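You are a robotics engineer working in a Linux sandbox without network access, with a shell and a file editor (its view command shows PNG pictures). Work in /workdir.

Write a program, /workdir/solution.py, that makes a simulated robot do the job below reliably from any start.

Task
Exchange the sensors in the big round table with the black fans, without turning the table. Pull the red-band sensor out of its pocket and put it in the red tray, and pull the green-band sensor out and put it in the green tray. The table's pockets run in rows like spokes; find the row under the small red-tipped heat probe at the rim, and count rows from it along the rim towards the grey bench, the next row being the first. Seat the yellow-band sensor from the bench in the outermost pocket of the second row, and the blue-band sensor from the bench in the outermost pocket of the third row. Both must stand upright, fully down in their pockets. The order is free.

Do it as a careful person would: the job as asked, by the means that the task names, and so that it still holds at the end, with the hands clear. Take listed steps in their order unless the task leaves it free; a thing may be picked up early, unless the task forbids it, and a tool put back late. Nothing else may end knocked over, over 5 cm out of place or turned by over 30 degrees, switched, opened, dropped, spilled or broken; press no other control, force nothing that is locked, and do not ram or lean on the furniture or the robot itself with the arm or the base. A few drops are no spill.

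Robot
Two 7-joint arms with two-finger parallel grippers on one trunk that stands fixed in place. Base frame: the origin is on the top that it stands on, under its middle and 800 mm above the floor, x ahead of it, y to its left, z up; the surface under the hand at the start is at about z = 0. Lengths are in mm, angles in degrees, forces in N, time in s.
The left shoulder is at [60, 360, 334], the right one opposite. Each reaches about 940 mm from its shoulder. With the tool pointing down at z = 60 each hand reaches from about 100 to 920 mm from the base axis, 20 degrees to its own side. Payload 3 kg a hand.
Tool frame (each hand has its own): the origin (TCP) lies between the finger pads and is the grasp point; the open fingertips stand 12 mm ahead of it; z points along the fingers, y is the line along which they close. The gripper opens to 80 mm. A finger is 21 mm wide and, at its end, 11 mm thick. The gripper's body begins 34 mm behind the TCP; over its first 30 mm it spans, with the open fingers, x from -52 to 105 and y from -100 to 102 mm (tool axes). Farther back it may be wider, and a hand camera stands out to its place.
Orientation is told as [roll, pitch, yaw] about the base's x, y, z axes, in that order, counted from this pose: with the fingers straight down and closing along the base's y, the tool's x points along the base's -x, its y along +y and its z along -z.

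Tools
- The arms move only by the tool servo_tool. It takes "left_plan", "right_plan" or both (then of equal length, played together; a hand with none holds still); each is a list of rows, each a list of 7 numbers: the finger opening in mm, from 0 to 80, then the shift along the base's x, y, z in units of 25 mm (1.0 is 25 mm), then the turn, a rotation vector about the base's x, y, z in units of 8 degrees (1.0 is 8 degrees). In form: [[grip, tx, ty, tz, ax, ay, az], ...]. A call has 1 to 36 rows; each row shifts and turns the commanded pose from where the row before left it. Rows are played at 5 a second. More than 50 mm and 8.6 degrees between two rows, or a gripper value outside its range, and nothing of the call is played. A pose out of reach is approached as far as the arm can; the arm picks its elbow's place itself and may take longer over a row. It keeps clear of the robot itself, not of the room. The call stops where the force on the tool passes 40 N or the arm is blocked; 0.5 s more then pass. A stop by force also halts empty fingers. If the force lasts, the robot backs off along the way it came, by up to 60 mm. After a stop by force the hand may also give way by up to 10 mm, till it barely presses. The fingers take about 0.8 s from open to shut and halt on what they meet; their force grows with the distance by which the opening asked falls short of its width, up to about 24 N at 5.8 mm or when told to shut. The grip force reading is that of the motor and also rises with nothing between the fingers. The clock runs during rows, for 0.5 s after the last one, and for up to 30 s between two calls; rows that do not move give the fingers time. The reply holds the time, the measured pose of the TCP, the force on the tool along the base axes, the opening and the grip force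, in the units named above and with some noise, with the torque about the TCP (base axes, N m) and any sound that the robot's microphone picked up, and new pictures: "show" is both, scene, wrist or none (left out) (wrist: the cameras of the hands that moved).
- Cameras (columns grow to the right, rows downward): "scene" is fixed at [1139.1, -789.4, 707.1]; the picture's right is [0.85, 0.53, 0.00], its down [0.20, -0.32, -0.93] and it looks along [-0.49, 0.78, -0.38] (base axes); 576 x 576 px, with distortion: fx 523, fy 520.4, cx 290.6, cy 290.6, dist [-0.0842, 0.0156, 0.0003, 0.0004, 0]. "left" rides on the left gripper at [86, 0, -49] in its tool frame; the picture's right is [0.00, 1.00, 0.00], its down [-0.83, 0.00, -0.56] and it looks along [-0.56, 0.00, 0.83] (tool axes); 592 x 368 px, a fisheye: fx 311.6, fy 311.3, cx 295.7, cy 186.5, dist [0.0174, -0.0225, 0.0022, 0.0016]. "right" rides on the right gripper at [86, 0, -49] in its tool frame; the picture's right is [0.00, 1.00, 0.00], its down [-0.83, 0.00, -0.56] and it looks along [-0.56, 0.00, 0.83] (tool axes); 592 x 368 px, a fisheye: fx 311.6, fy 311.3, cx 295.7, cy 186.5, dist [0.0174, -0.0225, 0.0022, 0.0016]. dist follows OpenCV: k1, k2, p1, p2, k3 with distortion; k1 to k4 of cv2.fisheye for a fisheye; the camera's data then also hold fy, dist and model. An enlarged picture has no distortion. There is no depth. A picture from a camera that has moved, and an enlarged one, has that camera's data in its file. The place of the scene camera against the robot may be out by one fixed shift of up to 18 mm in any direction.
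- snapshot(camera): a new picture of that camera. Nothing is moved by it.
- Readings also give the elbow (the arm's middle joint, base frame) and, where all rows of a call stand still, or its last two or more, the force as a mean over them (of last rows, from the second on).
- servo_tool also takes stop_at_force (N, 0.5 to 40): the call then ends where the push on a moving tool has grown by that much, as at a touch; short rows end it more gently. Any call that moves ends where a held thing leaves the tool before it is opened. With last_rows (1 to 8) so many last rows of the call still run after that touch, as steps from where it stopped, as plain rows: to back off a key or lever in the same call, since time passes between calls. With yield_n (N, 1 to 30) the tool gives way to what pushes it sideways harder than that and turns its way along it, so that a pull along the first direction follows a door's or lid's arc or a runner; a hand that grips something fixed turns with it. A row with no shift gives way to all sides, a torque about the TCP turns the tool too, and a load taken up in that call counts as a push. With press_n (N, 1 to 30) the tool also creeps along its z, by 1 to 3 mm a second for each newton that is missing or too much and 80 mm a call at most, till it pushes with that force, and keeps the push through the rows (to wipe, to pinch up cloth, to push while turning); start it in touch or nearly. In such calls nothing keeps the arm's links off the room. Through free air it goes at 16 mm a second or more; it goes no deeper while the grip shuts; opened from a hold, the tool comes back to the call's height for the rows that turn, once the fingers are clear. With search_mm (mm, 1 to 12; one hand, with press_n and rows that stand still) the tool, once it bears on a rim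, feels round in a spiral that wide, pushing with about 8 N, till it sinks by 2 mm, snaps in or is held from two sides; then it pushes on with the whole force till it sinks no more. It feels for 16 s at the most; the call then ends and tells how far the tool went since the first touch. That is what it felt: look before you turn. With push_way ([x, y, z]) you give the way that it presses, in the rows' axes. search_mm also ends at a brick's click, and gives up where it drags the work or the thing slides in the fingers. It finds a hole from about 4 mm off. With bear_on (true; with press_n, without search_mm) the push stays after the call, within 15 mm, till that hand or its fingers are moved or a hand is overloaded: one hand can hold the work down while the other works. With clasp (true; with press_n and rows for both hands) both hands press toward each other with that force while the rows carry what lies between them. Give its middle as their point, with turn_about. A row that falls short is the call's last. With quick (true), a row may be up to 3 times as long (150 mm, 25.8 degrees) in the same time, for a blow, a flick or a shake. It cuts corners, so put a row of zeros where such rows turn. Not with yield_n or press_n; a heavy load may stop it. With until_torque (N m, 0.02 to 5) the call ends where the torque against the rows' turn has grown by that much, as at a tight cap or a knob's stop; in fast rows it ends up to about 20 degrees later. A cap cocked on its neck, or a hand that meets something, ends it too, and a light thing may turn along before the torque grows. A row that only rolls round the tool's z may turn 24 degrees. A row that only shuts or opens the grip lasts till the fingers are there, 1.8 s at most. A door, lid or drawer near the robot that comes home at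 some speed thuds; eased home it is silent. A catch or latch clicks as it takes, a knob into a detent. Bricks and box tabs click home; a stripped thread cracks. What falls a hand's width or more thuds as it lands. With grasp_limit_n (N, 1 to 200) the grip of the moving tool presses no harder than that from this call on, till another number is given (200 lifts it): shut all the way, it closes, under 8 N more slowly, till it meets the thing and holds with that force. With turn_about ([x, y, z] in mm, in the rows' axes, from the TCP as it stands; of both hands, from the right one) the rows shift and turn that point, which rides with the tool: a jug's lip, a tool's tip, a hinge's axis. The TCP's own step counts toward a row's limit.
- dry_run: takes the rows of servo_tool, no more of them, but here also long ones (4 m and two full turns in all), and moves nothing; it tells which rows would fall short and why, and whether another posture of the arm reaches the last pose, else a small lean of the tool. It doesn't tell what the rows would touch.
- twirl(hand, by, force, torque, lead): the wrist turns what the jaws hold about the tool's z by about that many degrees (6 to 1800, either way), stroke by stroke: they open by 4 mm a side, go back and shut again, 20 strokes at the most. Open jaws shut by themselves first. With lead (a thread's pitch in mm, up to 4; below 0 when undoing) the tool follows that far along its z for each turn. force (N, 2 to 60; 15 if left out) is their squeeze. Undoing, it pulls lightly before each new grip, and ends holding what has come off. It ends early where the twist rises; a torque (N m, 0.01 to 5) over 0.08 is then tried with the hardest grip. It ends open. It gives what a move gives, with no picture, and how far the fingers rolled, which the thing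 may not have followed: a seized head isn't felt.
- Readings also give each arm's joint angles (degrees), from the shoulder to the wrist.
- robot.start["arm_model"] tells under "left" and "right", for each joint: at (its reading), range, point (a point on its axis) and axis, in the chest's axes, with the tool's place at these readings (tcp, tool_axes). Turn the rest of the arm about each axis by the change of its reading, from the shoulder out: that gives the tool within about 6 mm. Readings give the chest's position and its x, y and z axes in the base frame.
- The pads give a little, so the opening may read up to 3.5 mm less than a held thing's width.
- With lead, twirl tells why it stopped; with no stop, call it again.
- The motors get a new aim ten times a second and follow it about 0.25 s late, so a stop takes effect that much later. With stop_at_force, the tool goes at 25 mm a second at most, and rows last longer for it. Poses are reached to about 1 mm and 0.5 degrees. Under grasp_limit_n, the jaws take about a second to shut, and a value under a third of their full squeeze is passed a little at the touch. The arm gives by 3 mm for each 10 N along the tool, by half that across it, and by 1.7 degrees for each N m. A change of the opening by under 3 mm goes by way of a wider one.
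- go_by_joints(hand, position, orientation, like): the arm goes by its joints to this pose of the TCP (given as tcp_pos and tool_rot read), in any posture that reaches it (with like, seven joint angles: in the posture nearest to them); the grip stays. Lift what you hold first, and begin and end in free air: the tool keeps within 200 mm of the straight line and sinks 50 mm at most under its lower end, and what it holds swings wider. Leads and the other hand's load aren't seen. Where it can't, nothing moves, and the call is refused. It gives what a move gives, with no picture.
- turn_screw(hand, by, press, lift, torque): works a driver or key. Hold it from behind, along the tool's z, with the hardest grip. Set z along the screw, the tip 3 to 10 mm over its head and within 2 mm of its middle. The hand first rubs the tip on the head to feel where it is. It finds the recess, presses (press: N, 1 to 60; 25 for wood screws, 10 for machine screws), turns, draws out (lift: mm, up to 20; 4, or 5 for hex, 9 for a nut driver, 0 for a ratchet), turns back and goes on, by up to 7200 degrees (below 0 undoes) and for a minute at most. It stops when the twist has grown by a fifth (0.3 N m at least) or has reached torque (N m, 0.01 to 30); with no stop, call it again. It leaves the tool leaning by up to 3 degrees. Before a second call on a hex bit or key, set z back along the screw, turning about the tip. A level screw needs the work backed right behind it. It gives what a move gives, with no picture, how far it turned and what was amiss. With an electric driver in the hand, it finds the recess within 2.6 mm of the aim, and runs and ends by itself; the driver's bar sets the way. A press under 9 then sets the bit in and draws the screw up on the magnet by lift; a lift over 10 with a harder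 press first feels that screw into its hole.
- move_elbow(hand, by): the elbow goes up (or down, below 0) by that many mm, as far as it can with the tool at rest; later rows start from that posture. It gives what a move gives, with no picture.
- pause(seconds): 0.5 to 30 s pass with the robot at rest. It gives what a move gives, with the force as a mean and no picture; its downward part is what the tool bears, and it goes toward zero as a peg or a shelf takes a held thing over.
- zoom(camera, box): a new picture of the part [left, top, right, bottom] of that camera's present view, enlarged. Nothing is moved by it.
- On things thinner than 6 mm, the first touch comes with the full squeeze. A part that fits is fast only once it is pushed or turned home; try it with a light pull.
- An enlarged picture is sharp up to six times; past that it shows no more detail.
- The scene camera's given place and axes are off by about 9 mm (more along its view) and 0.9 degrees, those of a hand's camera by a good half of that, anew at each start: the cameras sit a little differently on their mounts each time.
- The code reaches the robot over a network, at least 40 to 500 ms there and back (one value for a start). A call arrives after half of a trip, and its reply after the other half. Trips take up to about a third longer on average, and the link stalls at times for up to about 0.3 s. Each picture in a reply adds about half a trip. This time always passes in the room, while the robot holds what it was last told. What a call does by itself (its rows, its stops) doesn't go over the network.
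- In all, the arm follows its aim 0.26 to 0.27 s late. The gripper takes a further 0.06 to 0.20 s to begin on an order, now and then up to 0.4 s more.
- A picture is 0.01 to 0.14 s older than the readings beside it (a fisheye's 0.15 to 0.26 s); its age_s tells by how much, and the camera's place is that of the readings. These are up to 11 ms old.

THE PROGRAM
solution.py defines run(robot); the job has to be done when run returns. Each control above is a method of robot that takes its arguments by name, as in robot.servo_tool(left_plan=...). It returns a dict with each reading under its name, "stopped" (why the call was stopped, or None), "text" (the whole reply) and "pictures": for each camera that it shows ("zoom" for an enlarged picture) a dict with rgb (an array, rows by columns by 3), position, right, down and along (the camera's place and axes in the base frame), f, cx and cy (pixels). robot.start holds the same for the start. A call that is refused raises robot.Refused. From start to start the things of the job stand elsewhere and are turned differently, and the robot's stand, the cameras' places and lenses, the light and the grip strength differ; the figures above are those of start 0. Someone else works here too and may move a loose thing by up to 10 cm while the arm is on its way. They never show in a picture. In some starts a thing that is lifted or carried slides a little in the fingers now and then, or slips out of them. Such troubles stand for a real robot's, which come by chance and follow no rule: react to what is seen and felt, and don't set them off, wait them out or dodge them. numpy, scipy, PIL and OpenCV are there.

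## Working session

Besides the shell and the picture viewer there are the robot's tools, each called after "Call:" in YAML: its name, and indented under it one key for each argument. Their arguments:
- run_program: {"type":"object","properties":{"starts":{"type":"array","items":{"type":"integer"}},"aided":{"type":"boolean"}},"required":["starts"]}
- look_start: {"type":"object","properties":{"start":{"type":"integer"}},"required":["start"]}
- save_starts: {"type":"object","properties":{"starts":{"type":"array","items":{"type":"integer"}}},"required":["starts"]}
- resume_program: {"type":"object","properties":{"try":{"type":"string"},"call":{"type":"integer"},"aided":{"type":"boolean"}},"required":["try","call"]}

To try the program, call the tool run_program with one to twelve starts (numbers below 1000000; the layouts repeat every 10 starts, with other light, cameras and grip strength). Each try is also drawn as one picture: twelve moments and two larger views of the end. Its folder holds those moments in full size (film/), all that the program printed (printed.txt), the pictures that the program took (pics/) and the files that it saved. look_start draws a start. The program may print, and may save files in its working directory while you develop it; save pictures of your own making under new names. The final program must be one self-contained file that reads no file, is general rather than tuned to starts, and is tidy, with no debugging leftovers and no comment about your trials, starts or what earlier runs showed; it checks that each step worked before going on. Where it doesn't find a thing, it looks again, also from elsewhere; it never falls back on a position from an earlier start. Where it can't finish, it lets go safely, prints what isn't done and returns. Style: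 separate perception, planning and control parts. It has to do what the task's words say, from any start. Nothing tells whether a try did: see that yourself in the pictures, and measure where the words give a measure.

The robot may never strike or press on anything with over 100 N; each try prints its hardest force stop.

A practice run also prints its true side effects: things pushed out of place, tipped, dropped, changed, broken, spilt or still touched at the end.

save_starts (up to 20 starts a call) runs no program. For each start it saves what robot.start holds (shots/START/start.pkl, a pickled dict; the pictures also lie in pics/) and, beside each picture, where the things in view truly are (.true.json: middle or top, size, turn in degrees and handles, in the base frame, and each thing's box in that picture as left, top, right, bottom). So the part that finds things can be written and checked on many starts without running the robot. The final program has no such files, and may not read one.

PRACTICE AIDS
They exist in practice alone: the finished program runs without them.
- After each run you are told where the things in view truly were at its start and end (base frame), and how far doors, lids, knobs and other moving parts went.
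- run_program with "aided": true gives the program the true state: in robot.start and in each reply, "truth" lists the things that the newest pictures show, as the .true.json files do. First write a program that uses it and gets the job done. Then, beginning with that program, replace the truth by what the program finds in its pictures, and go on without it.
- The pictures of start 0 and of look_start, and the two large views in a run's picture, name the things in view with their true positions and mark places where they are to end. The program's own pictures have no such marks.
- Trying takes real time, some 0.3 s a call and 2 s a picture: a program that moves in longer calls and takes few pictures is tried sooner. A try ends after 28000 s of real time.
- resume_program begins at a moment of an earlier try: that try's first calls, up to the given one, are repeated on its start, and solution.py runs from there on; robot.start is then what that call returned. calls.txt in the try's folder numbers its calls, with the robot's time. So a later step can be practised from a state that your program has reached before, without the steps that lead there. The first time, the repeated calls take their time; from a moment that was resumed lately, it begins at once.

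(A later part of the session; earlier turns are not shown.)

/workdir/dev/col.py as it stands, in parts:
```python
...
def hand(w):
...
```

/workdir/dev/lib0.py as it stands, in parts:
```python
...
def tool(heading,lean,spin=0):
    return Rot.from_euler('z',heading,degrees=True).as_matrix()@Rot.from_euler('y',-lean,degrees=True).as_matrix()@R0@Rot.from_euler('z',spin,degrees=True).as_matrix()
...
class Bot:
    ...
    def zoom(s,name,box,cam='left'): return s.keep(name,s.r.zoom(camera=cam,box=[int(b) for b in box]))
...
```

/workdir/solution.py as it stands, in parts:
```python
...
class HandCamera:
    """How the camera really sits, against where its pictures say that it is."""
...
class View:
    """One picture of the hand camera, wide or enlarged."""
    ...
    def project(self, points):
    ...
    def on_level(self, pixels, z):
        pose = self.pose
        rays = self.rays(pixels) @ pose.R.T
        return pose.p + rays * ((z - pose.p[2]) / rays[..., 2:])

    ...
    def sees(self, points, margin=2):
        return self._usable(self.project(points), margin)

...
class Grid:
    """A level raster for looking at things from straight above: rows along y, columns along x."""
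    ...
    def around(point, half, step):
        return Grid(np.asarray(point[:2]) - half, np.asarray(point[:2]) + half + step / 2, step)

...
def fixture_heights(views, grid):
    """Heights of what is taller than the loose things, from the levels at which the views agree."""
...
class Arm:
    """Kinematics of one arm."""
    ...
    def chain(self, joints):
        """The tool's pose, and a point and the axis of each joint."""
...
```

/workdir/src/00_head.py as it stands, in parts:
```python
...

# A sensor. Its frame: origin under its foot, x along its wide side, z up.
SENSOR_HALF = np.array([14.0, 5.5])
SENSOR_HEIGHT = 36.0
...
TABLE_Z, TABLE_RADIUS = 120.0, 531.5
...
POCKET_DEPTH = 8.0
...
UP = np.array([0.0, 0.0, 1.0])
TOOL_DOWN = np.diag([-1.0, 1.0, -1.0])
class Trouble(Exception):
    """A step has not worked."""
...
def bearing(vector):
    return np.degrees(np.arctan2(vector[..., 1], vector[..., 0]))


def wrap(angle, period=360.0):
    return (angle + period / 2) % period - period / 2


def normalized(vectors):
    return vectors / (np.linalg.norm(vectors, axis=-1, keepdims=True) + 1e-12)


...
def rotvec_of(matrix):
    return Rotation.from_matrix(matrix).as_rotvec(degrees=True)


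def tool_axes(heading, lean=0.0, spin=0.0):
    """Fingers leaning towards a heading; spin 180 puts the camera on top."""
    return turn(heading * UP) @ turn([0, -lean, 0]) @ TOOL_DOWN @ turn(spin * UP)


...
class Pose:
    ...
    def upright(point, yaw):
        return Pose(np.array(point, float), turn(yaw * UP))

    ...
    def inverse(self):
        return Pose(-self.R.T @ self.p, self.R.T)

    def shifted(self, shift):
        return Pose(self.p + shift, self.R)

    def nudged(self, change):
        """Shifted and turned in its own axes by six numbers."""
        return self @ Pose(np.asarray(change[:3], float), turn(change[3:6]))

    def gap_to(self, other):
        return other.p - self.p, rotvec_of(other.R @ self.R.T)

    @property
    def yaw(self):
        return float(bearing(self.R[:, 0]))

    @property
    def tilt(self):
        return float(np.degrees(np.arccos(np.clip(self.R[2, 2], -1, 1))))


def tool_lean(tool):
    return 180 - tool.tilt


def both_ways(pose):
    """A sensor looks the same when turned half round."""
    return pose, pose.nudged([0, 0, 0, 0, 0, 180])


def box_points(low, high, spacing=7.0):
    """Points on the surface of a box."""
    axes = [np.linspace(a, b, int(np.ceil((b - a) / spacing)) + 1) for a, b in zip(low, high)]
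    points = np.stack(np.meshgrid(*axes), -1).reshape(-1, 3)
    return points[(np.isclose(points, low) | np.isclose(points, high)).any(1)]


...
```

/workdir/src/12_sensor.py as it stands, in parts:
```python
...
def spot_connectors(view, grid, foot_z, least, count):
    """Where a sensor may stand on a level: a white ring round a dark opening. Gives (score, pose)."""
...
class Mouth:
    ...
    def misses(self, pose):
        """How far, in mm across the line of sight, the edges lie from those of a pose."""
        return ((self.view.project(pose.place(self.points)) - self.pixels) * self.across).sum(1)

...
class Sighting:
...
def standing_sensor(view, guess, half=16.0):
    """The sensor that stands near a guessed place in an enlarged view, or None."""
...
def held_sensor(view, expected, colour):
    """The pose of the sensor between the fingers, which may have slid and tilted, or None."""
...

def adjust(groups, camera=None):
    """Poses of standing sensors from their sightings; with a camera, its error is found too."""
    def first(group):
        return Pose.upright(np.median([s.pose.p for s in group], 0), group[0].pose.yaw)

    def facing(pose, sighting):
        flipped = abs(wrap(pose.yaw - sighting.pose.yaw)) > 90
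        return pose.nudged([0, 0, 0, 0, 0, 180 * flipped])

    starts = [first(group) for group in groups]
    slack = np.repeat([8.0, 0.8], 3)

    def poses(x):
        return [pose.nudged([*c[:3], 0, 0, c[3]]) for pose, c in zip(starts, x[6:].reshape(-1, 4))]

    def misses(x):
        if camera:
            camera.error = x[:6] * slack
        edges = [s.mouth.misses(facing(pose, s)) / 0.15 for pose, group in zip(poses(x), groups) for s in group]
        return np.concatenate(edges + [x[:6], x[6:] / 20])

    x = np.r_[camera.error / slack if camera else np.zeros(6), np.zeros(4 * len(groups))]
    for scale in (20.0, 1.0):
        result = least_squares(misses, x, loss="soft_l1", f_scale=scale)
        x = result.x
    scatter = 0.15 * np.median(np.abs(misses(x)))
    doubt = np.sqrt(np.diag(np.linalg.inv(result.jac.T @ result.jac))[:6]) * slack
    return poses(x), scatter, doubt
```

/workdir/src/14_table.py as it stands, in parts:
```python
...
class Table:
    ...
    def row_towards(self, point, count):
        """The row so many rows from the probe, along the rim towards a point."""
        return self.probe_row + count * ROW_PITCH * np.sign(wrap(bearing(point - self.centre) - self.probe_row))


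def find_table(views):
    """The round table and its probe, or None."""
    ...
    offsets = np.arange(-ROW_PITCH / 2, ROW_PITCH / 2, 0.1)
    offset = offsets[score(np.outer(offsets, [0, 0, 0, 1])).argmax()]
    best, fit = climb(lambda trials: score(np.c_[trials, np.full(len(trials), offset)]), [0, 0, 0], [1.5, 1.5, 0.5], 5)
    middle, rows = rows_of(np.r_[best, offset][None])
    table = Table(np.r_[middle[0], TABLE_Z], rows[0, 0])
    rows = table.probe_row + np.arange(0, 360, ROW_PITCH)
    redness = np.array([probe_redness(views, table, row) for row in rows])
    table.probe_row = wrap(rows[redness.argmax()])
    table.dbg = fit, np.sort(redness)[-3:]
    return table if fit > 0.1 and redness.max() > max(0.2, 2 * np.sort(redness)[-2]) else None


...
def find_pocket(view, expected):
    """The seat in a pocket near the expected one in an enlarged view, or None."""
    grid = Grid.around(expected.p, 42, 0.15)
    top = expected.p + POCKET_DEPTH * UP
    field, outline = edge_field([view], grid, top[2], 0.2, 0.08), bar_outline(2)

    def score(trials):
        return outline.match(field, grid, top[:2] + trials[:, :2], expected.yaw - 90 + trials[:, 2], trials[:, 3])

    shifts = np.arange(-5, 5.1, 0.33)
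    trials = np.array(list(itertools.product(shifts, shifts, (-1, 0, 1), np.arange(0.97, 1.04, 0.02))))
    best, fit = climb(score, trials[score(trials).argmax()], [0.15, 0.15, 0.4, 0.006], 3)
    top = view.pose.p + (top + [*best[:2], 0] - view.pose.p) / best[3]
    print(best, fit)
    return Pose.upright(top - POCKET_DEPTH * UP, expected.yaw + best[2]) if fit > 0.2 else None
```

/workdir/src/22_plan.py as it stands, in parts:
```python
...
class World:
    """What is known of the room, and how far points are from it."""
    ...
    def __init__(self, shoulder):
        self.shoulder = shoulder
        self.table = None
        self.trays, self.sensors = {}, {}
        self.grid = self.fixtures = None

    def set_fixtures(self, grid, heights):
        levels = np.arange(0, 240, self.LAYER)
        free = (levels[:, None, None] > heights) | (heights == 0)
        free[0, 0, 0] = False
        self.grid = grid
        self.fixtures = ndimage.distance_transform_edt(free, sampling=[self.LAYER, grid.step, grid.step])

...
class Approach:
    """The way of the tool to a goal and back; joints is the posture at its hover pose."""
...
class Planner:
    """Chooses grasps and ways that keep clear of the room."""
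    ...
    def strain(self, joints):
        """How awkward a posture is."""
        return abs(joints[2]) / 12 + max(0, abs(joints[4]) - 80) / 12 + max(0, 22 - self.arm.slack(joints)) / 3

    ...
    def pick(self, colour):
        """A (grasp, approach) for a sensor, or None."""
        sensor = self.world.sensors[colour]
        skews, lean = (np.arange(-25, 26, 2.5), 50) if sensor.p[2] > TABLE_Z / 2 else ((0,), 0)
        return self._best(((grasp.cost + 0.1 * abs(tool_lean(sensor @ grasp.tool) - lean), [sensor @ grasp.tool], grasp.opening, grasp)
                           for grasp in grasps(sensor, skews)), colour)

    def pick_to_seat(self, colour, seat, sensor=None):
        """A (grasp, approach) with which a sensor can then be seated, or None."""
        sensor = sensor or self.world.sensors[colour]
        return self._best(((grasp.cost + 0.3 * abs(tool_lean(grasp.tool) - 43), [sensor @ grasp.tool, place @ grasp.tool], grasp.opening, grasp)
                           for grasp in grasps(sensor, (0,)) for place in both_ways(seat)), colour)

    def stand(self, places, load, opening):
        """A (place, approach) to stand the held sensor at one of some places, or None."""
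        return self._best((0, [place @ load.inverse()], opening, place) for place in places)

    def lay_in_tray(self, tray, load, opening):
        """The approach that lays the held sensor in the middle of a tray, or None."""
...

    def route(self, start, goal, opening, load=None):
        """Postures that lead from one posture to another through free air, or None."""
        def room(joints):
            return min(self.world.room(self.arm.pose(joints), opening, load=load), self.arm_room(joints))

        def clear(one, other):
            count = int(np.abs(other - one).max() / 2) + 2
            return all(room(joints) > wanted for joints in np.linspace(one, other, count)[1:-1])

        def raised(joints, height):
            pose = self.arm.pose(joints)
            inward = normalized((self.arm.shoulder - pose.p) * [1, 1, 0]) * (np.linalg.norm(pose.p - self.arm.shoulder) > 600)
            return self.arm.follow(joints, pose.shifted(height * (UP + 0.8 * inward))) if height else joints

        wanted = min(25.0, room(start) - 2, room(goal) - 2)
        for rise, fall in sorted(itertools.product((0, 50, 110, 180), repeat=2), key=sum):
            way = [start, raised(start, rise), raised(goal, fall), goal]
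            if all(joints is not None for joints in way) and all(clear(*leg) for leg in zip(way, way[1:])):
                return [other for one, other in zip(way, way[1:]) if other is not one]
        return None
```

```bash
cd /workdir && cat > src/30_control.py <<'E'


# ================================================================ control

class Hand:
    """One arm with its gripper and camera."""

    def __init__(self, robot, side):
        self.robot, self.side = robot, side
        self.reading = robot.start
        self.arm = Arm(robot.start, side)
        self.camera = HandCamera()
        self.aim, self.grip = self.pose, 80.0
        self.wide = self._view(robot.start, side)
        self.camera_mount = self.pose.inverse() @ self.wide.told

    def _read(self, name):
        return np.array(self.reading[f"{self.side}_{name}"], float)

    @property
    def pose(self):
        axes = Rotation.from_euler("xyz", self._read("tool_rot"), degrees=True).as_matrix()
        return Pose(self._read("tcp_pos"), axes @ TOOL_DOWN)

    @property
    def joints(self):
        return self._read("joint angles")

    @property
    def opening(self):
        return float(self._read("gripper_width"))

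    def _note(self, reply, aim):
        """Take in the reply to a move; tells whether the move got to its aim."""
        self.reading, self.wide = reply, None
        arrived = not reply["stopped"] and self.pose.near(aim, 4.0, 3.0)
        self.aim = aim if arrived else self.pose
        return arrived

    def line(self, goal, step=20.0, touch=None):
        """Move straight to a pose, or till a touch of so many newtons; tells whether it got there."""
        shift, twist = self.aim.gap_to(goal)
        count = int(max(np.linalg.norm(shift) / step, np.linalg.norm(twist) / 5)) + 1
        row = [self.grip, *(shift / 25 / count).tolist(), *(twist / 8 / count).tolist()]
        rows = [row] * count + [[self.grip] + [0.0] * 6]
        options = {"stop_at_force": touch} if touch else {}
        for first in range(0, len(rows), 36):
            reply = self.robot.servo_tool(**{f"{self.side}_plan": rows[first:first + 36]}, **options)
            if reply["stopped"]:
                break
        return self._note(reply, goal)

    def swing(self, joints):
        """Go to a posture by the joints; tells whether it got there."""
        goal = self.arm.pose(joints)
        angles = Rotation.from_matrix(goal.R @ TOOL_DOWN).as_euler("xyz", degrees=True)
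        try:
            reply = self.robot.go_by_joints(hand=self.side, position=goal.p.tolist(), orientation=angles.tolist(),
                                            like=joints.tolist())
        except self.robot.Refused:
            return False
        return self._note(reply, goal)

    def set_grip(self, opening):
        self.grip = float(opening)
        self._note(self.robot.servo_tool(**{f"{self.side}_plan": [[self.grip] + [0.0] * 6] * 4}), self.aim)

    def look(self):
        """The wide view from where the hand is."""
        if self.wide is None:
            self.wide = self._view(self.robot.snapshot(camera=self.side), self.side)
        return self.wide

    def look_at(self, point, radius):
        """An enlarged view of what lies within a radius of a point; None if that is out of sight."""
        wide = self.look()
        if not wide.sees(point, 12):
            return None
        half = np.clip(1.15 * radius * wide.f[0] / np.linalg.norm(point - wide.pose.p), 42, 150)
        middle = np.clip(wide.project(point), half, wide.size - half)
        box = np.r_[middle - half, middle + half].round().astype(int).tolist()
        return self._view(self.robot.zoom(camera=self.side, box=box), "zoom")

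    def _view(self, reply, name):
        return View(reply["pictures"][name], self.camera, self.pose, self.opening)


class Pilot:
    """Moves a hand through the room, and minds what it holds."""

    def __init__(self, hand, planner):
        self.hand, self.planner, self.world = hand, planner, planner.world
        self.held = None    # colour of the sensor in the fingers
        self.load = None    # its pose in the tool frame

    def _check(self, arrived, before):
        """Raise if a move has lost the sensor or was stopped."""
        if self.held and not arrived:
            self.hand.set_grip(0)
        if self.held and self.hand.opening < 6:
            colour, place = self.held, (self.hand.pose if not arrived else before) @ self.load
            self.held = self.load = None
            self.world.last_seen[colour] = place.p
            raise Trouble(f"the {colour} sensor slipped out of the fingers")
        if not arrived:
            raise Trouble(f"the arm did not get to its place ({self.hand.reading['stopped']})")

    def go(self, pose, step=20.0, touch=None):
        before = self.hand.pose
        self._check(self.hand.line(pose, step, touch), before)

    def creep(self, pose, touch=6.0):
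        self.go(pose, 5.0, touch)

    def lower(self, pose):
        """Go gently to a pose or till something is touched on the way."""
        self.hand.line(pose, 2.0, 2.5)
        self._check(True, self.hand.pose)

    def travel(self, joints):
        """Go to a posture through free air."""
        for _ in range(2):
            route = self.planner.route(self.hand.joints, joints, self.hand.opening, self.load)
            if route is not None:
                break
            self.back_off()
        else:
            raise Trouble("no free way was found")
        for posture in route:
            before = self.hand.pose
            self._check(self.hand.swing(posture), before)
        self.hand.set_grip(self.hand.grip)

    def back_off(self):
        """Leave a tight place by the way with the most room."""
        pose = self.hand.pose
        back = -pose.R[:, 2]

        def room(shift):
            return sum(min(self.world.room(pose.shifted(t * shift), self.hand.opening, load=self.load), 25.0)
                       for t in (0.15, 0.3, 0.6, 1.0))

        shifts = [60 * normalized(back * (1 - share) + UP * share) for share in (0.5, 0.0, 1.0)]
        self.creep(pose.shifted(max(shifts, key=room)), 12.0)

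    def close_on(self, colour, grasp):
        """Shut the fingers; tells whether they hold a thing as wide as the sensor."""
        self.hand.set_grip(0)
        if abs(self.hand.opening - grasp.width) > 3.5:
            self.hand.set_grip(grasp.opening)
            return False
        self.held, self.load = colour, grasp.tool.inverse()
        del self.world.sensors[colour]
        return True

    def release(self, opening):
        colour, place = self.held, self.hand.pose @ self.load
        self.held = self.load = None
        self.hand.set_grip(opening)
        self.world.last_seen[colour] = place.p
        return place
E
cat > src/40_job.py <<'E'


# ==================================================================== job

class Scout:
    """Takes the camera to where it is needed and keeps the world up to date."""

    # Places of the tool, and its heading, lean and spin.
    BENCH_VIEWS = (((560, 420, 330), (10, -25, 0)), ((560, 80, 330), (0, -25, 0)), ((480, 480, 330), (-80, -15, 0)),
                   ((450, 130, 330), (-100, -15, 0)), ((330, 150, 330), (-140, -22, 0)), ((420, 470, 330), (-175, -12, 0)),
                   ((540, 400, 300), (-20, 25, 180)), ((560, 110, 300), (-20, 30, 180)))
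    TABLE_VIEWS = (((800, 240, 300), (20, 45, 180)), ((780, 380, 300), (20, 40, 180)), ((750, 480, 300), (30, 40, 180)),
                   ((790, 340, 300), (25, -5, 0)))
    SHIFTS = ((0, 0, 0), (-50, 90, 0), (30, -90, 0))

    def __init__(self, pilot):
        self.pilot, self.hand, self.planner, self.world = pilot, pilot.hand, pilot.planner, pilot.world

    def _sightings(self, level, reach=380):
        """The standing sensors on a level that show from here."""
        wide = self.hand.look()
        grid = Grid.around(wide.on_level(wide.centre, level + SENSOR_HEIGHT), reach, 1.0)
        found = []
        for _, spot in spot_connectors(wide, grid, level, 0.25, 3):
            view = self.hand.look_at(spot.p + 30 * UP, 35)
            sighting = view and standing_sensor(view, spot.p)
            if sighting and sighting.colour:
                found.append(sighting)
        return found

    def _tour(self, views, shift, level, sightings):
        pictures = []
        for place, angles in views:
            joints = self.planner.posture(Pose(np.add(place, shift, dtype=float), tool_axes(*angles)))
            if joints is not None:
                self.pilot.travel(joints)
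                pictures.append(self.hand.look())
                sightings += self._sightings(level)
        return pictures

    def survey(self):
        """Look over the bench and the table, set the camera right by the sensors, and find everything."""
        world, sightings, bench, table = self.world, [], [], []
        for shift in self.SHIFTS:
            if len(world.trays) < 2 or not {"yellow", "blue"} <= set(world.sensors):
                bench += self._tour(self.BENCH_VIEWS, shift, 0.0, sightings)
            if not world.table or not {"red", "green"} <= set(world.sensors):
                table += self._tour(self.TABLE_VIEWS, shift, TABLE_Z + 4, sightings)
            world.sensors = calibrate(sightings, self.hand.camera)
            world.table = find_table(table)
            for view in bench:
                self._note_trays(view)
            if world.table and len(world.trays) == 2 and len(world.sensors) == 4:
                break
        if not world.table:
            raise Trouble("the table and its probe were not found")
        world.last_seen = {colour: pose.p for colour, pose in world.sensors.items()}
        eyes = np.array([view.pose.p for view in bench])
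        grid = Grid(eyes.min(0) - 350, eyes.max(0) + 300, 3.0)
        world.set_fixtures(grid, fixture_heights(bench, grid))

    def _note_trays(self, view):
        seen = {colour: find_tray(view, colour) for colour in TRAY_OF}
        self.world.trays.update({colour: pose for colour, pose in seen.items() if pose})
        return [colour for colour, pose in seen.items() if pose]

    def _note_sensor(self, colour, pose):
        known = self.world.sensors.get(colour, pose)
        self.world.sensors[colour] = min(both_ways(pose), key=lambda way: abs(wrap(way.yaw - known.yaw)))
        self.world.last_seen[colour] = pose.p

    def glance(self, level=0.0):
        """Take note of the trays and the standing sensors that show from here; gives those sensors' colours."""
        self._note_trays(self.hand.look())
        seen = [s for s in self._sightings(level, 260) if s.colour != self.pilot.held]
        for sighting in seen:
            self._note_sensor(sighting.colour, sighting.pose)
        return [sighting.colour for sighting in seen]

    def confirm(self, colour):
        """Look closely at a sensor where it was last seen; tells whether it is there."""
        known = self.world.sensors[colour]
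        view = self.hand.look_at(known.place([0, 0, 28]), 35)
        sighting = view and standing_sensor(view, known.p)
        if sighting and (sighting.colour == colour or (not sighting.colour and np.linalg.norm(sighting.pose.p - known.p) < 6)):
            self._note_sensor(colour, sighting.pose)
            return True
        return False

    def views_of(self, point, distance, count):
        """Bring the camera over a point, from a different side each time."""
        for joints in itertools.islice(self.planner.viewpoints(point, distance, self.hand.camera_mount, self.hand.joints), count):
            self.pilot.travel(joints)
            yield self.hand.look()

    def find_sensor(self, colour):
        """Look for a sensor that is not where it was."""
        self.world.sensors.pop(colour, None)
        self.hand.set_grip(80)
        last = self.world.last_seen.get(colour, self.world.bench)
        level = self.world.level_under(last)
        for _ in self.views_of(np.r_[last[:2], level], 280, 3):
            if colour in self.glance(level):
                return
        raise Trouble(f"the {colour} sensor was not found")

    def find_tray(self, colour):
        """Make sure of a tray's place, from here or else from higher up."""
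        if colour in self._note_trays(self.hand.look()):
            return
        last = self.world.trays[colour].p if colour in self.world.trays else self.world.bench
        for view in itertools.chain(self.views_of(last, 300, 2), self.views_of(last, 430, 3)):
            if colour in self._note_trays(view):
                return
        raise Trouble(f"the {colour} tray was not found")

    def check_load(self):
        """Measure how the sensor lies in the fingers; tells whether that could be seen."""
        expected = self.hand.pose @ self.pilot.load
        view = self.hand.look_at(expected.place([0, 0, 30]), 30)
        pose = view and held_sensor(view, expected, self.pilot.held)
        if pose:
            self.pilot.load = self.hand.pose.inverse() @ pose
        return bool(pose)

    def pocket(self, expected):
        view = self.hand.look_at(expected.p + POCKET_DEPTH * UP, 36)
        return view and find_pocket(view, expected)


class Job:
    def __init__(self, robot):
        self.hand, self.idle_hand = Hand(robot, "left"), Hand(robot, "right")
        self.world = World(self.hand.arm.shoulder)
        self.planner = Planner(self.hand.arm, self.world)
        self.pilot = Pilot(self.hand, self.planner)
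        self.scout = Scout(self.pilot)
        self.seats, self.done = {}, set()

    def prepare(self):
        self.idle_hand.line(Pose(self.idle_hand.arm.shoulder + [340, -60, 50], tool_axes(0)), 35.0)
        self.scout.survey()
        table = self.world.table
        self.seats = {colour: table.pocket(table.row_towards(self.world.bench, count)) for colour, count in ROW_OF.items()}

    def take(self, colour, plan):
        """Pick a sensor up; plan gives the grasp and the approach for its present place."""
        world, pilot, scout = self.world, self.pilot, self.scout
        for _ in range(6):
            if colour not in world.sensors:
                scout.find_sensor(colour)
            planned, choice = world.sensors[colour], plan()
            if choice is None:
                raise Trouble(f"there is no room to take hold of the {colour} sensor")
            grasp, way = choice
            pilot.travel(way.joints)
            self.hand.set_grip(grasp.opening)
            scout.glance(world.level_under(planned.p))
            if not scout.confirm(colour):
                del world.sensors[colour]
                continue
            way = Approach(world.sensors[colour] @ grasp.tool)
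            if not planned.near(world.sensors[colour], 8, 6) or world.room(way.goal, grasp.opening, colour) < 1:
                continue
            if self._reach_in(colour, grasp, way):
                way = Approach(self.hand.aim)
                pilot.creep(way.above, 15.0)
                pilot.go(way.hover, 10.0)
                return grasp
            pilot.creep(way.behind)
            pilot.go(way.hover)
        raise Trouble(f"the {colour} sensor could not be picked up")

    def _reach_in(self, colour, grasp, way):
        """From the hover pose to the shut fingers, looking again on the way."""
        planned = self.world.sensors[colour]
        self.pilot.creep(way.behind)
        if not (self.scout.confirm(colour) and planned.near(self.world.sensors[colour], 4, 4)):
            return False
        self.pilot.creep(self.world.sensors[colour] @ grasp.tool, 4.0)
        return self.pilot.close_on(colour, grasp)

    def put_in_tray(self, colour):
        world, pilot, scout = self.world, self.pilot, self.scout
        grasp = self.take(colour, lambda: self.planner.pick(colour))
        scout.check_load()
        opening = grasp.width + 12
        for _ in range(5):
            tray, load = world.trays[colour], pilot.load
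            way = self.planner.lay_in_tray(tray, load, opening)
            if way is None:
                raise Trouble(f"the {colour} tray can't be reached")
            pilot.travel(way.joints)
            scout.check_load()
            scout.find_tray(colour)
            if not (tray.near(world.trays[colour], 5, 6, 180) and load.near(pilot.load, 4, 12) and self.hand.pose.near(way.hover, 5, 5)):
                continue
            pilot.creep(way.behind)
            pilot.lower(way.goal)
            if self.hand.pose.near(way.goal, 8, 3):
                pilot.release(opening)
                pilot.creep(way.behind)
                pilot.go(way.hover)
                self.hand.look_at(tray.p, 70)
                return
            pilot.go(way.hover)
        raise Trouble(f"the {colour} sensor could not be laid in its tray")

    def seat(self, colour):
        pilot, scout = self.pilot, self.scout
        grasp = self.take(colour, lambda: self.planner.pick_to_seat(colour, self.seats[colour]))
        for _ in range(5):
            scout.check_load()
            choice = self.planner.stand(both_ways(self.seats[colour]), pilot.load, grasp.opening)
            if choice is None:
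                raise Trouble(f"the {colour} sensor can't be brought to its pocket")
            way = choice[1]
            pilot.travel(way.joints)
            seat = scout.pocket(self.seats[colour])
            if seat and scout.check_load() and self._insert(seat):
                way = Approach(self.hand.aim)
                self.world.sensors[colour] = pilot.release(grasp.opening)
                pilot.creep(way.behind)
                pilot.go(way.hover)
                if not self.is_seated(colour):
                    raise Trouble(f"the {colour} sensor is not properly seated")
                return
        raise Trouble(f"the {colour} sensor did not go into its pocket")

    def _insert(self, seat):
        """From the hover pose down into a pocket; tells whether the sensor is on its floor."""
        pilot = self.pilot
        seat = min(both_ways(seat), key=lambda way: abs(wrap(way.yaw - (self.hand.pose @ pilot.load).yaw)))
        way = Approach(seat @ pilot.load.inverse())
        if not self.hand.pose.near(way.hover, 15, 12):
            return False
        pilot.go(way.goal.shifted(20 * UP), 8.0)
        if self.scout.check_load():
            way = Approach(seat @ pilot.load.inverse())
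            pilot.creep(way.above, 3.0)
            pilot.lower(way.goal.shifted(-2.5 * UP))
            self.scout.check_load()
            if (self.hand.pose @ pilot.load).near(seat, 3.5, 6):
                return True
            pilot.creep(way.goal.shifted(20 * UP), 15.0)
        pilot.go(way.hover, 10.0)
        return False

    def is_seated(self, colour):
        if not self.scout.confirm(colour):
            return False
        seat = self.scout.pocket(self.seats[colour]) or self.seats[colour]
        off = seat.inverse() @ self.world.sensors[colour]
        print(off.p, off.yaw)
        return bool((np.abs(off.p) < 2.8).all() and abs(wrap(off.yaw, 180)) < 12)

    def work(self):
        self.prepare()
        for colour in TRAY_OF:
            self.put_in_tray(colour)
        for colour in sorted(ROW_OF, key=self.crowding):
            self.seat(colour)

    def crowding(self, colour):
        choice = colour in self.world.sensors and self.planner.pick_to_seat(colour, self.seats[colour])
        return -min(choice[1].room, self.planner.PLENTY) if choice else 0


def run(robot):
    Job(robot).work()
E
python - <<'E'
p='/workdir/src/00_head.py';s=open(p).read()
s=s.replace('''    @property
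    def yaw(self):''','''    def near(self, other, distance, angle, period=360.0):
        shift, twist = self.gap_to(other)
        return np.linalg.norm(shift) < distance and abs(wrap(np.linalg.norm(twist), period)) < angle

    @property
    def yaw(self):''')
s=s.replace("# A sensor. Its","# The job: the sensors that go to the tray of their colour, and the row from the probe for each new one.\nTRAY_OF = (\"red\", \"green\")\nROW_OF = {\"yellow\": 2, \"blue\": 3}\n\n# A sensor. Its")
open(p,'w').write(s)
p='/workdir/src/12_sensor.py';s=open(p).read()
i=s.index("def adjust(")
s=s[:i]+'''def adjust(groups, camera):
    """Find the camera's error and the poses of standing sensors that were each seen from several sides.

    Gives the poses and, for each sighting in turn, how badly it fits.
    """
    starts = [Pose.upright(np.median([s.pose.p for s in group], 0), group[-1].pose.yaw) for group in groups]
    slack = np.repeat([8.0, 0.8], 3)

    def poses(x):
        return [pose.nudged([*c[:3], 0, 0, c[3]]) for pose, c in zip(starts, x[6:].reshape(-1, 4))]

    def edges(x):
        camera.error = x[:6] * slack
        return [s.mouth.misses(facing(pose, s.pose)) for pose, group in zip(poses(x), groups) for s in group]

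    x = np.zeros(6 + 4 * len(groups))
    for scale in (20.0, 1.0):
        x = least_squares(lambda x: np.r_[np.concatenate(edges(x)) / 0.15, x[:6], x[6:] / 20], x,
                          loss="soft_l1", f_scale=scale).x
    return poses(x), [np.sqrt(np.mean(misses ** 2)) for misses in edges(x)]


def calibrate(sightings, camera):
    """Set the camera right by the sightings that agree with each other; gives the sensors' poses by colour."""
    sightings = sorted(sightings, key=lambda sighting: sighting.colour)
    while sightings:
        groups = [list(group) for _, group in itertools.groupby(sightings, lambda sighting: sighting.colour)]
        poses, misfits = adjust(groups, camera)
        if max(misfits) < 1.0:
            return {group[0].colour: pose for group, pose in zip(groups, poses)}
        del sightings[int(np.argmax(misfits))]
    return {}
'''
open(p,'w').write(s)
p='/workdir/src/00_head.py';s=open(p).read()
s=s.replace("def box_points",'''def facing(pose, other):
    """That of a sensor's two equal poses which is turned like another."""
    return max(both_ways(pose), key=lambda way: way.R[:, 0] @ other.R[:, 0])


def box_points''');open(p,'w').write(s)
p='/workdir/src/40_job.py';s=open(p).read()
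s=s.replace("min(both_ways(pose), key=lambda way: abs(wrap(way.yaw - known.yaw)))","facing(pose, known)")
s=s.replace("min(both_ways(seat), key=lambda way: abs(wrap(way.yaw - (self.hand.pose @ pilot.load).yaw)))","facing(seat, self.hand.pose @ pilot.load)");open(p,'w').write(s)
p='/workdir/src/14_table.py';s=open(p).read()
s=s.replace("    table.dbg = fit, np.sort(redness)[-3:]\n","").replace("    print(best, fit)\n","    LOG('pocket',best,fit)\n").replace("if fit > 0.2 else None","if fit > 0.35 else None");open(p,'w').write(s)
p='/workdir/src/22_plan.py';s=open(p).read()
s=s.replace('''        self.grid = self.fixtures = None
''','''        self.last_seen = {}     # where each sensor was last seen or let go
        self.grid = self.fixtures = None

    @property
    def bench(self):
        """A point in the middle of the things on the bench."""
        places = [pose.p for pose in [*self.trays.values(), *self.sensors.values()] if pose.p[2] < TABLE_Z / 2]
        return np.mean(places or [np.zeros(3)], 0) * [1, 1, 0]

    def level_under(self, point):
        return TABLE_Z + 4 if np.linalg.norm((point - self.table.centre)[:2]) < TABLE_RADIUS + 60 else 0.0
''')
s=s.replace('''    def route(self''','''    def viewpoints(self, point, distance, camera, start):
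        """Postures that show a point from above and from different sides, the handiest first."""
        options = []
        for heading, (lean, spin) in itertools.product(range(0, 360, 30), ((-15, 0), (50, 180), (18, 180))):
            axes = tool_axes(heading, lean, spin)
            sight = axes @ camera.R[:, 2]
            pose = Pose(point - distance * sight - axes @ camera.p, axes)
            joints = self.posture(pose) if self.world.room(pose, 80) > 25 else None
            if joints is not None:
                options.append((np.abs(joints - start).max() / 20 + self.strain(joints), sight, joints))
        used = []
        for _, sight, joints in sorted(options, key=lambda option: option[0]):
            if all(np.linalg.norm(sight - other) > 0.3 for other in used):
                used.append(sight)
                yield joints

    def route(self''')
open(p,'w').write(s)
E
cat > dev/log.py <<'E'

# ---- development logging
np.set_printoptions(suppress=True,precision=1,linewidth=200)
_out=open('log.txt','w',buffering=1)
def LOG(*a): print(*[round(float(x),2) if isinstance(x,float) else x for x in a],file=_out)
def _P(p): return None if p is None else f"{p.p} y{p.yaw:.1f} t{p.tilt:.1f}"
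def _wrap(cls,name,fmt):
    f=getattr(cls,name)
    def g(self,*a,**k):
        try: r=f(self,*a,**k)
        except Trouble as e: LOG(' !',name,e);raise
        m=fmt(self,r,*a,**k)
        if m: LOG(m)
        return r
    setattr(cls,name,g)
_n=[0]
def _count(robot):
    for nm in('servo_tool','go_by_joints','snapshot','zoom'):
        def mk(f):
            def g(**k): _n[0]+=1;return f(**k)
            return g
        setattr(robot,nm,mk(getattr(robot,nm)))
_wrap(Hand,'_note',lambda s,r,reply,aim:None if r else f"  #{_n[0]} t{reply['t']:.0f} STOP {reply['stopped']} at {s.pose.p} short {aim.p-s.pose.p} F {s._read('force')} w{s.opening}")
_wrap(Scout,'survey',lambda s,r:(np.save('err.npy',s.hand.camera.error),f"#{_n[0]} survey cam {s.hand.camera.error} table {s.world.table.centre} {s.world.table.probe_row:.1f} "+' '.join(f'{c}:{_P(p)}' for c,p in[*s.world.sensors.items(),*s.world.trays.items()]))[1])
_wrap(Scout,'confirm',lambda s,r,c:f"  #{_n[0]} confirm {c} {r} {_P(s.world.sensors[c])}")
_wrap(Scout,'check_load',lambda s,r:f"  #{_n[0]} load {r} {s.pilot.load.p} {rotvec_of(s.pilot.load.R@s._l0.T)} w{s.hand.opening} at {_P(s.hand.pose@s.pilot.load)}" if hasattr(s,'_l0') else None)
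_wrap(Scout,'pocket',lambda s,r,e:f"  #{_n[0]} pocket {_P(r)}")
_wrap(Scout,'find_tray',lambda s,r,c:f"  #{_n[0]} tray {c} {_P(s.world.trays[c])}")
_wrap(Scout,'find_sensor',lambda s,r,c:f"  #{_n[0]} found {c} {_P(s.world.sensors[c])}")
def _cl(s,r,c,g):
    Scout._l0=g.tool.R.T
    R=s.hand.pose.R;return f"#{_n[0]} t{s.hand.reading['t']:.0f} close {c} {r} w{s.hand.opening} h{bearing(R[:,2]):.0f} l{tool_lean(s.hand.pose):.0f} load {g.tool.inverse().p} q{s.hand.joints.round()}"
_wrap(Pilot,'close_on',_cl)
_wrap(Pilot,'release',lambda s,r,o:f"#{_n[0]} t{s.hand.reading['t']:.0f} release {_P(r)}")
_wrap(Pilot,'_check',lambda *a:None)
_wrap(Job,'is_seated',lambda s,r,c:f"#{_n[0]} seated {c} {r}")
_run=run
def run(robot):
    _count(robot)
    _run(robot)
E
cat > dev/mk.sh <<'E'
#!/bin/sh
cd /workdir; cat src/*.py dev/log.py "$@" > solution.py; python -m py_compile solution.py && wc -l solution.py
E
chmod +x dev/mk.sh; echo "LOG=print" >> dev/off.py; dev/mk.sh; python -m pyflakes solution.py 2>&1 | head
```

```text
1505 solution.py
python3.13: No module named pyflakes
```

Call:
run_program:
  starts: [20,25]

```text
start 20: the program ran to its end; ended at 473 s after 227 calls; force stops 0; side effects: none; picture: runs/009_start20/film.png
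truly, at the start (base frame, mm): red-band sensor middle [961.0, 304.0, 142.0], turned -41.0 degrees; red sorting tray middle [551.0, 79.0, 16.0], turned 38.0 degrees; green-band sensor middle [820.0, 521.0, 142.0], turned -70.0 degrees; green sorting tray middle [131.0, 170.0, 15.0], turned -67.0 degrees; yellow-band sensor middle [359.0, 236.0, 18.0], turned -78.0 degrees; fifth outer pocket top [901.0, 367.0, 124.0], turned -142.0 degrees; blue-band sensor middle [396.0, 187.0, 18.0], turned 65.0 degrees; fourth outer pocket top [853.0, 440.0, 124.0], turned -152.0 degrees; main switch middle [518.0, -30.0, 65.0], turned to 90.0 degrees (shut 0.0, open 90.0); fan switch middle [518.0, -95.0, 65.0], turned to 0.0 degrees (shut 0.0, open 120.0); belt switch middle [518.0, -163.0, 65.0], turned to 0.0 degrees (shut -50.0, open 50.0); table direction switch middle [518.0, -230.0, 65.0], turned to 0.0 degrees (shut 0.0, open 90.0); reset button middle [579.0, -235.0, 57.0], slid to -0.0 (shut 0.0, open 4.0); bench scale middle [335.0, -85.0, 9.0], turned -90.0 degrees; index button middle [518.0, -287.0, 57.0], slid to -0.0 (shut 0.0, open 4.0); emergency stop button middle [600.0, -310.0, 80.0], slid to 0.0 (shut 0.0, open 8.0)
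truly, at the end (base frame, mm): red-band sensor middle [554.0, 78.0, 11.0], turned 7.0 degrees; red sorting tray middle [551.0, 79.0, 16.0], turned 38.0 degrees; green-band sensor middle [134.0, 170.0, 22.0], turned 69.0 degrees; green sorting tray middle [131.0, 170.0, 15.0], turned -67.0 degrees; yellow-band sensor middle [901.0, 368.0, 142.0], turned 128.0 degrees; fifth outer pocket top [901.0, 367.0, 124.0], turned -142.0 degrees; blue-band sensor middle [853.0, 439.0, 142.0], turned -62.0 degrees; fourth outer pocket top [853.0, 440.0, 124.0], turned -152.0 degrees; fan impeller middle [974.0, 450.0, 209.0], turned to 0.0 degrees (shut 0.0, open 360.0); round fan middle [974.0, 450.0, 203.0], turned -158.0 degrees; fan impeller middle [1110.0, 339.0, 209.0], turned to 0.0 degrees (shut 0.0, open 360.0); round fan middle [1110.0, 339.0, 203.0], turned -175.0 degrees; fan impeller middle [913.0, 618.0, 209.0], turned to -0.0 degrees (shut 0.0, open 360.0); round fan middle [913.0, 618.0, 203.0], turned -170.0 degrees; tester contact arm middle [442.0, -392.0, 99.0], turned to 150.0 degrees (shut 0.0, open 150.0); home button middle [518.0, -333.0, 57.0], slid to -0.0 (shut 0.0, open 4.0)
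truly, parts that move: main switch turns from 0 (shut) to 90 (open) degrees: 90 at the start, 90 to 90 on the way, 90 at the end; fan switch turns from 0 (shut) to 120 (open) degrees: 0 at the start, 0 to 0 on the way, 0 at the end; belt switch turns from -50 (shut) to 50 (open) degrees: 0 at the start, 0 to 0 on the way, 0 at the end; table direction switch turns from 0 (shut) to 90 (open) degrees: 0 at the start, 0 to 0 on the way, 0 at the end; reset button slides from 0 (shut) to 4 (open) mm: -0 at the start, -0 to -0 on the way, -0 at the end; index button slides from 0 (shut) to 4 (open) mm: -0 at the start, -0 to -0 on the way, -0 at the end; emergency stop button slides from 0 (shut) to 8 (open) mm: 0 at the start, 0 to 0 on the way, 0 at the end; tester contact arm turns from 0 (shut) to 150 (open) degrees: 150 at the start, 150 to 150 on the way, 150 at the end
[ 0.7 -0.9 -0.9] -0.2580732778888361
[-0.4  0.8 -0.8] -0.0900372449791006

start 25: the program ran to its end; ended at 434 s after 187 calls; force stops 0; side effects: none; picture: runs/009_start25/film.png
truly, at the start (base frame, mm): red-band sensor middle [961.0, 204.0, 142.0], turned -41.0 degrees; red sorting tray middle [481.0, 125.0, 15.0], turned 82.0 degrees; green-band sensor middle [819.0, 421.0, 142.0], turned -70.0 degrees; green sorting tray middle [379.0, -21.0, 15.0], turned 151.0 degrees; yellow-band sensor middle [418.0, 370.0, 18.0], turned -160.0 degrees; fifth outer pocket top [901.0, 267.0, 124.0], turned -142.0 degrees; blue-band sensor middle [443.0, 232.0, 18.0], turned 26.0 degrees; fourth outer pocket top [853.0, 340.0, 124.0], turned -152.0 degrees; work carrier middle [560.0, 691.0, 93.0], turned -155.0 degrees; main switch middle [518.0, -130.0, 65.0], turned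 to 90.0 degrees (shut 0.0, open 90.0); fan switch middle [518.0, -195.0, 65.0], turned to 0.0 degrees (shut 0.0, open 120.0); belt switch middle [518.0, -263.0, 65.0], turned to 0.0 degrees (shut -50.0, open 50.0); pocket bar middle [315.0, 270.0, 6.0], turned -90.0 degrees
truly, at the end (base frame, mm): red-band sensor middle [491.0, 126.0, 10.0], turned 101.0 degrees; red sorting tray middle [481.0, 125.0, 15.0], turned 82.0 degrees; green-band sensor middle [384.0, -16.0, 10.0], turned 134.0 degrees; green sorting tray middle [379.0, -21.0, 15.0], turned 151.0 degrees; yellow-band sensor middle [903.0, 267.0, 142.0], turned 129.0 degrees; fifth outer pocket top [901.0, 267.0, 124.0], turned -142.0 degrees; blue-band sensor middle [853.0, 341.0, 142.0], turned -62.0 degrees; fourth outer pocket top [853.0, 340.0, 124.0], turned -152.0 degrees; fan impeller middle [974.0, 350.0, 209.0], turned to 0.0 degrees (shut 0.0, open 360.0); round fan middle [974.0, 350.0, 203.0], turned -158.0 degrees; fan impeller middle [913.0, 518.0, 209.0], turned to -0.0 degrees (shut 0.0, open 360.0); round fan middle [913.0, 518.0, 203.0], turned -170.0 degrees; fan impeller middle [1110.0, 239.0, 209.0], turned to 0.0 degrees (shut 0.0, open 360.0); tester contact arm middle [442.0, -492.0, 99.0], turned to 150.0 degrees (shut 0.0, open 150.0); round fan middle [1110.0, 239.0, 203.0], turned -175.0 degrees; home button middle [518.0, -433.0, 57.0], slid to -0.0 (shut 0.0, open 4.0)
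truly, parts that move: main switch turns from 0 (shut) to 90 (open) degrees: 90 at the start, 90 to 90 on the way, 90 at the end; fan switch turns from 0 (shut) to 120 (open) degrees: 0 at the start, 0 to 0 on the way, 0 at the end; belt switch turns from -50 (shut) to 50 (open) degrees: 0 at the start, 0 to 0 on the way, 0 at the end; tester contact arm turns from 0 (shut) to 150 (open) degrees: 150 at the start, 150 to 150 on the way, 150 at the end; home button slides from 0 (shut) to 4 (open) mm: -0 at the start, -0 to -0 on the way, -0 at the end; index button slides from 0 (shut) to 4 (open) mm: -0 at the start, -0 to -0 on the way, -0 at the end; table direction switch turns from 0 (shut) to 90 (open) degrees: 0 at the start, 0 to 0 on the way, 0 at the end; emergency stop button slides from 0 (shut) to 8 (open) mm: 0 at the start, 0 to 0 on the way, 0 at the end
[ 1.2  1.1 -1.3] 0.009993579739869089
[-0.3  0.1 -0.4] 0.06979500937216333
```

```bash
cd /workdir && cat runs/009_start20/log.txt runs/009_start25/log.txt
```

```text
#102 survey cam [-3.9 -6.3  6.1  0.1  0.3 -0.2] table [1298.4  673.1  120. ] -122.4 blue:[397.6 187.3  -0.8] y64.5 t0.0 green:[821.2 521.7 123.2] y109.9 t0.0 red:[962.9 304.1 123.6] y138.9 t0.0 yellow:[360.6 236.3  -0.8] y101.8 t0.0 red:[553.6  79.5   0. ] y38.2 t0.0 green:[132.9 171.3   0. ] y112.5 t0.0
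  #110 confirm red True [962.7 304.5 123.8] y139.0 t0.0
  #113 confirm red True [962.7 304.2 123.7] y139.0 t0.0
#115 t296 close red True w25.6 h34 l60 load [-24.2  -0.   18. ] q[  8.  72.  -3.  44. -70.  35. -87.]
  #119 load True [-22.2   0.1  19.4] [ 0.9  0.6 -0.3] w25.3 at [927.6 280.2 174.4] y139.9 t0.5
  #123 load True [-22.4   0.2  19. ] [ 4.9  0.8 -2.6] w25.4 at [556.6  62.1  87.7] y-161.2 t59.3
  #123 tray red [552.   78.8   0. ] y38.4 t0.0
#126 t317 release [556.3  61.7  12.4] y-161.2 t59.3
  #136 confirm green True [820.9 521.6 123.4] y109.8 t0.0
  #139 confirm green True [820.9 521.7 123.5] y109.8 t0.0
#141 t340 close green True w26.6 h20 l45 load [-19.8  -0.   23.8] q[ -18.   44.   -0.   91.  -77.    1. -101.]
  #145 load True [-19.5   0.3  24.3] [ 0.   0.8 -0. ] w26.6 at [786.9 510.  185. ] y109.9 t0.6
  #149 load True [-24.8   1.   27.4] [-0.2  1.2  0.2] w26.6 at [147.2 139.7  61.9] y-157.6 t3.7
  #149 tray green [131.5 170.8   0. ] y113.0 t0.0
  #153 load True [-27.5   0.3  29.9] [ 0.4  2.4 -0.4] w26.6 at [162.5 157.8  63.5] y-111.6 t2.6
  #153 tray green [131.5 169.7   0. ] y112.5 t0.0
  #155 t374 STOP stopped in row 15 (left hand): the force on the tool changed by as much as was asked; the commanded pose now lies on the row's line, as far along as the tool got at [131.4 170.4  43.2] short [-0.3 -0.2 -1.9] F [-0.1  0.2  0.2] w26.6
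#156 t376 release [133.1 170.    2.6] y-111.6 t2.5
  #167 confirm blue True [397.2 187.   -0.6] y64.6 t0.0
  #170 confirm blue True [397.  186.8  -0.4] y64.6 t0.0
#172 t395 close blue True w26.8 h154 l40 load [-18.   -0.   25.4] q[ 27.  29.  -0. 129.   1.  62.   1.]
  #176 load True [-17.8   0.3  25.9] [ 0.1  1.  -0.1] w26.8 at [425.  172.4  62.7] y64.7 t0.9
pocket [-0.9 -0.6  0.2  1. ] 0.63
  #180 pocket [854.4 440.7 124.4] y-62.2 t0.0
  #181 load True [-16.4   0.2  27.2] [ 0.1  0.7 -0.1] w26.8 at [828.5 427.6 187.9] y-62.5 t0.3
  #184 load True [-16.1   0.4  27. ] [ 0.1  0.3 -0.1] w26.8 at [854.6 439.9 144.7] y-62.4 t0.5
  #186 t417 STOP stopped in row 8 (left hand): the force on the tool changed by as much as was asked; the commanded pose now lies on the row's line, as far along as the tool got at [849.5 437.6 154.3] short [ 0.4  1.1 -1.4] F [0.6 0.4 0.1] w26.8
  #188 load True [-15.5   0.1  26.4] [ 0.2  0.2 -0.2] w26.8 at [854.  439.8 124.1] y-62.3 t0.1
#189 t421 release [854.  439.8 124.1] y-62.3 t0.1
  #193 confirm blue True [854.1 439.8 123.5] y-62.4 t0.0
pocket [-0.7 -0.5  0.2  1. ] 0.59
  #194 pocket [854.6 440.8 124.4] y-62.2 t0.0
#194 seated blue True
  #200 confirm yellow True [360.2 235.7  -0.4] y101.8 t0.0
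  #203 confirm yellow True [360.3 236.   -0.5] y101.7 t0.0
#205 t443 close yellow True w26.6 h-168 l40 load [-18.   -0.   25.4] q[ 14.  23.   1. 142.  20.  54.   9.]
  #209 load False [-18.   -0.   25.4] [0. 0. 0.] w26.6 at [391.9 241.8  62.6] y101.6 t0.1
pocket [-0.1 -0.2  0.8  1. ] 0.61
  #213 pocket [902.2 367.6 124.2] y-51.6 t0.0
  #214 load True [-21.6   0.1  36.4] [-0.  -6.6  0.1] w20.4 at [880.4 350.4 176.6] y-52.3 t6.5
  #217 load True [-22.3   0.5  36.6] [-0.1 -6.7  0.1] w20.4 at [902.5 366.2 143.6] y-51.8 t0.2
  #219 t465 STOP stopped in row 8 (left hand): the force on the tool changed by as much as was asked; the commanded pose now lies on the row's line, as far along as the tool got at [893.6 361.5 164.3] short [-0.6 -0.6 -1.3] F [-0.2 -0.1  0.2] w20.4
  #221 load True [-22.    0.3  35.9] [-0.1 -7.1  0.1] w20.4 at [902.5 368.2 123.7] y-51.8 t0.4
#222 t469 release [902.5 368.2 123.7] y-51.8 t0.4
  #226 confirm yellow True [902.7 368.2 123.6] y-51.7 t0.0
pocket [ 0.  -0.4  0.8  1. ] 0.59
  #227 pocket [902.3 367.4 124.5] y-51.6 t0.0
#227 seated yellow True
#65 survey cam [-7.6  0.6 -9.9 -0.4  0.3 -0.3] table [1298.  566.  120.] -123.2 blue:[442.5 231.5   0.2] y26.3 t0.0 green:[818.8 420.5 124.6] y109.8 t0.0 red:[960.4 203.4 124.7] y138.6 t0.0 yellow:[417.5 369.5   0.1] y20.0 t0.0 red:[481.1 125.2   0. ] y81.8 t0.0 green:[379. -21.   0.] y150.4 t0.0
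  #74 confirm red True [960.1 203.6 124.3] y138.8 t0.0
  #77 confirm red True [960.3 203.4 124.1] y138.9 t0.0
#79 t218 close red True w25.4 h26 l60 load [-24.2  -0.   18. ] q[ 13.  79.   0.  32. -68.  36. -94.]
  #83 load True [-24.9   0.   17.2] [ 0.3 -0.9 -0.6] w25.4 at [921.  183.2 173.8] y139.2 t1.0
  #87 load True [-24.3  -0.6  18. ] [ 0.4 -0.8 -0.6] w25.4 at [498.9 127.3  87. ] y-71.2 t60.8
  #87 tray red [480.5 123.7   0. ] y81.8 t0.0
#90 t246 release [498.2 126.2  12.8] y-71.2 t60.8
  #101 confirm green True [818.3 420.9 124.1] y109.6 t0.0
  #104 confirm green True [818.5 420.7 124.2] y109.6 t0.0
#106 t278 close green True w26.6 h20 l45 load [-19.8  -0.   23.8] q[ -8.  41.  -1.  94. -86.   7. -86.]
  #110 load True [-19.6  -0.2  24.7] [ 0.1  0.1 -0.1] w26.6 at [786.6 408.8 184.7] y109.9 t0.3
  #114 load True [-16.9   0.   24.9] [ 0.1  0.3 -0.1] w26.6 at [387.  -12.2  82.4] y-44.7 t44.5
  #114 tray green [378.5 -21.5   0. ] y151.2 t0.0
  #116 t304 STOP stopped in row 16 (left hand): the force on the tool changed by as much as was asked; the commanded pose now lies on the row's line, as far along as the tool got at [375.5 -24.8  33.2] short [-0.   0.4 -0.6] F [ 0.2  1.  -0.3] w26.6
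#117 t306 release [387.3 -12.9   8.2] y-44.7 t44.5
  #127 confirm yellow True [417.3 369.1  -0.1] y20.0 t0.0
  #130 confirm yellow True [417.  369.    0.3] y20.1 t0.0
#132 t332 close yellow True w26.4 h110 l40 load [-18.   -0.   25.4] q[ 10.  22.  -0. 145. -48.  48. -16.]
  #136 load True [-17.9  -1.1  25.9] [-0.2  0.3  0.2] w26.4 at [426.8 339.3  63.1] y19.9 t0.3
pocket [2.3 0.4 1.5 1. ] 0.56
  #140 pocket [900.  266.6 125.6] y-51.7 t0.0
  #141 load True [-18.2  -0.5  25.5] [-0.1  0.5  0.1] w26.4 at [871.7 245.7 187.7] y-53.1 t0.4
  #144 load True [-19.1  -0.2  25.2] [-0.1 -0.3  0.1] w26.4 at [899.7 266.1 145. ] y-51.6 t1.0
  #146 t360 STOP stopped in row 8 (left hand): the force on the tool changed by as much as was asked; the commanded pose now lies on the row's line, as far along as the tool got at [899.9 265.  155.6] short [-1.1  0.4 -0.9] F [ 0.2 -0.1  0.8] w26.4
  #148 load True [-18.3  -0.5  24.9] [-0.1 -0.4  0.2] w26.4 at [901.2 266.7 124.7] y-51.6 t0.2
#149 t365 release [901.2 266.7 124.7] y-51.6 t0.2
  #153 confirm yellow True [901.5 266.6 124. ] y-51.5 t0.0
pocket [2.1 0.6 1.6 1. ] 0.6
  #154 pocket [899.9 266.8 125.3] y-51.6 t0.0
#154 seated yellow True
  #160 confirm blue True [442.  231.2   0.1] y26.4 t0.0
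  #163 confirm blue True [442.  231.1   0.1] y26.4 t0.0
#165 t392 close blue True w27.0 h116 l30 load [-14.   -0.   28.2] q[ 22.  24.   2. 136. -27.  47. -16.]
  #169 load True [-13.8  -1.1  28.5] [-0.1  0.7  0.1] w27.0 at [452.9 208.5  68.7] y26.4 t0.8
pocket [ 0.3 -0.3  1.   1. ] 0.59
  #173 pocket [852.2 340.  125. ] y-62.2 t0.0
  #174 load True [-14.8  -0.2  27.9] [ 0.   0.8 -0. ] w27.0 at [829.  327.7 192.9] y-63.0 t0.5
  #177 load True [-14.7  -0.3  27.4] [-0.  -0.1  0.1] w27.0 at [852.  340.1 145.1] y-62.5 t0.7
  #179 t422 STOP stopped in row 8 (left hand): the force on the tool changed by as much as was asked; the commanded pose now lies on the row's line, as far along as the tool got at [851.3 339.6 155.6] short [ 0.2 -0.4 -2. ] F [ 0.1 -0.9  1.8] w27.0
  #181 load True [-14.3  -0.   27.5] [-0.   0.4  0.1] w27.0 at [852.6 340.3 124.6] y-62.0 t0.5
#182 t427 release [852.6 340.3 124.6] y-62.0 t0.5
  #186 confirm blue True [852.4 340.2 124. ] y-62.1 t0.0
pocket [ 0.6 -0.3  1.   1. ] 0.54
  #187 pocket [852.5 339.9 124.5] y-62.2 t0.0
#187 seated blue True
```

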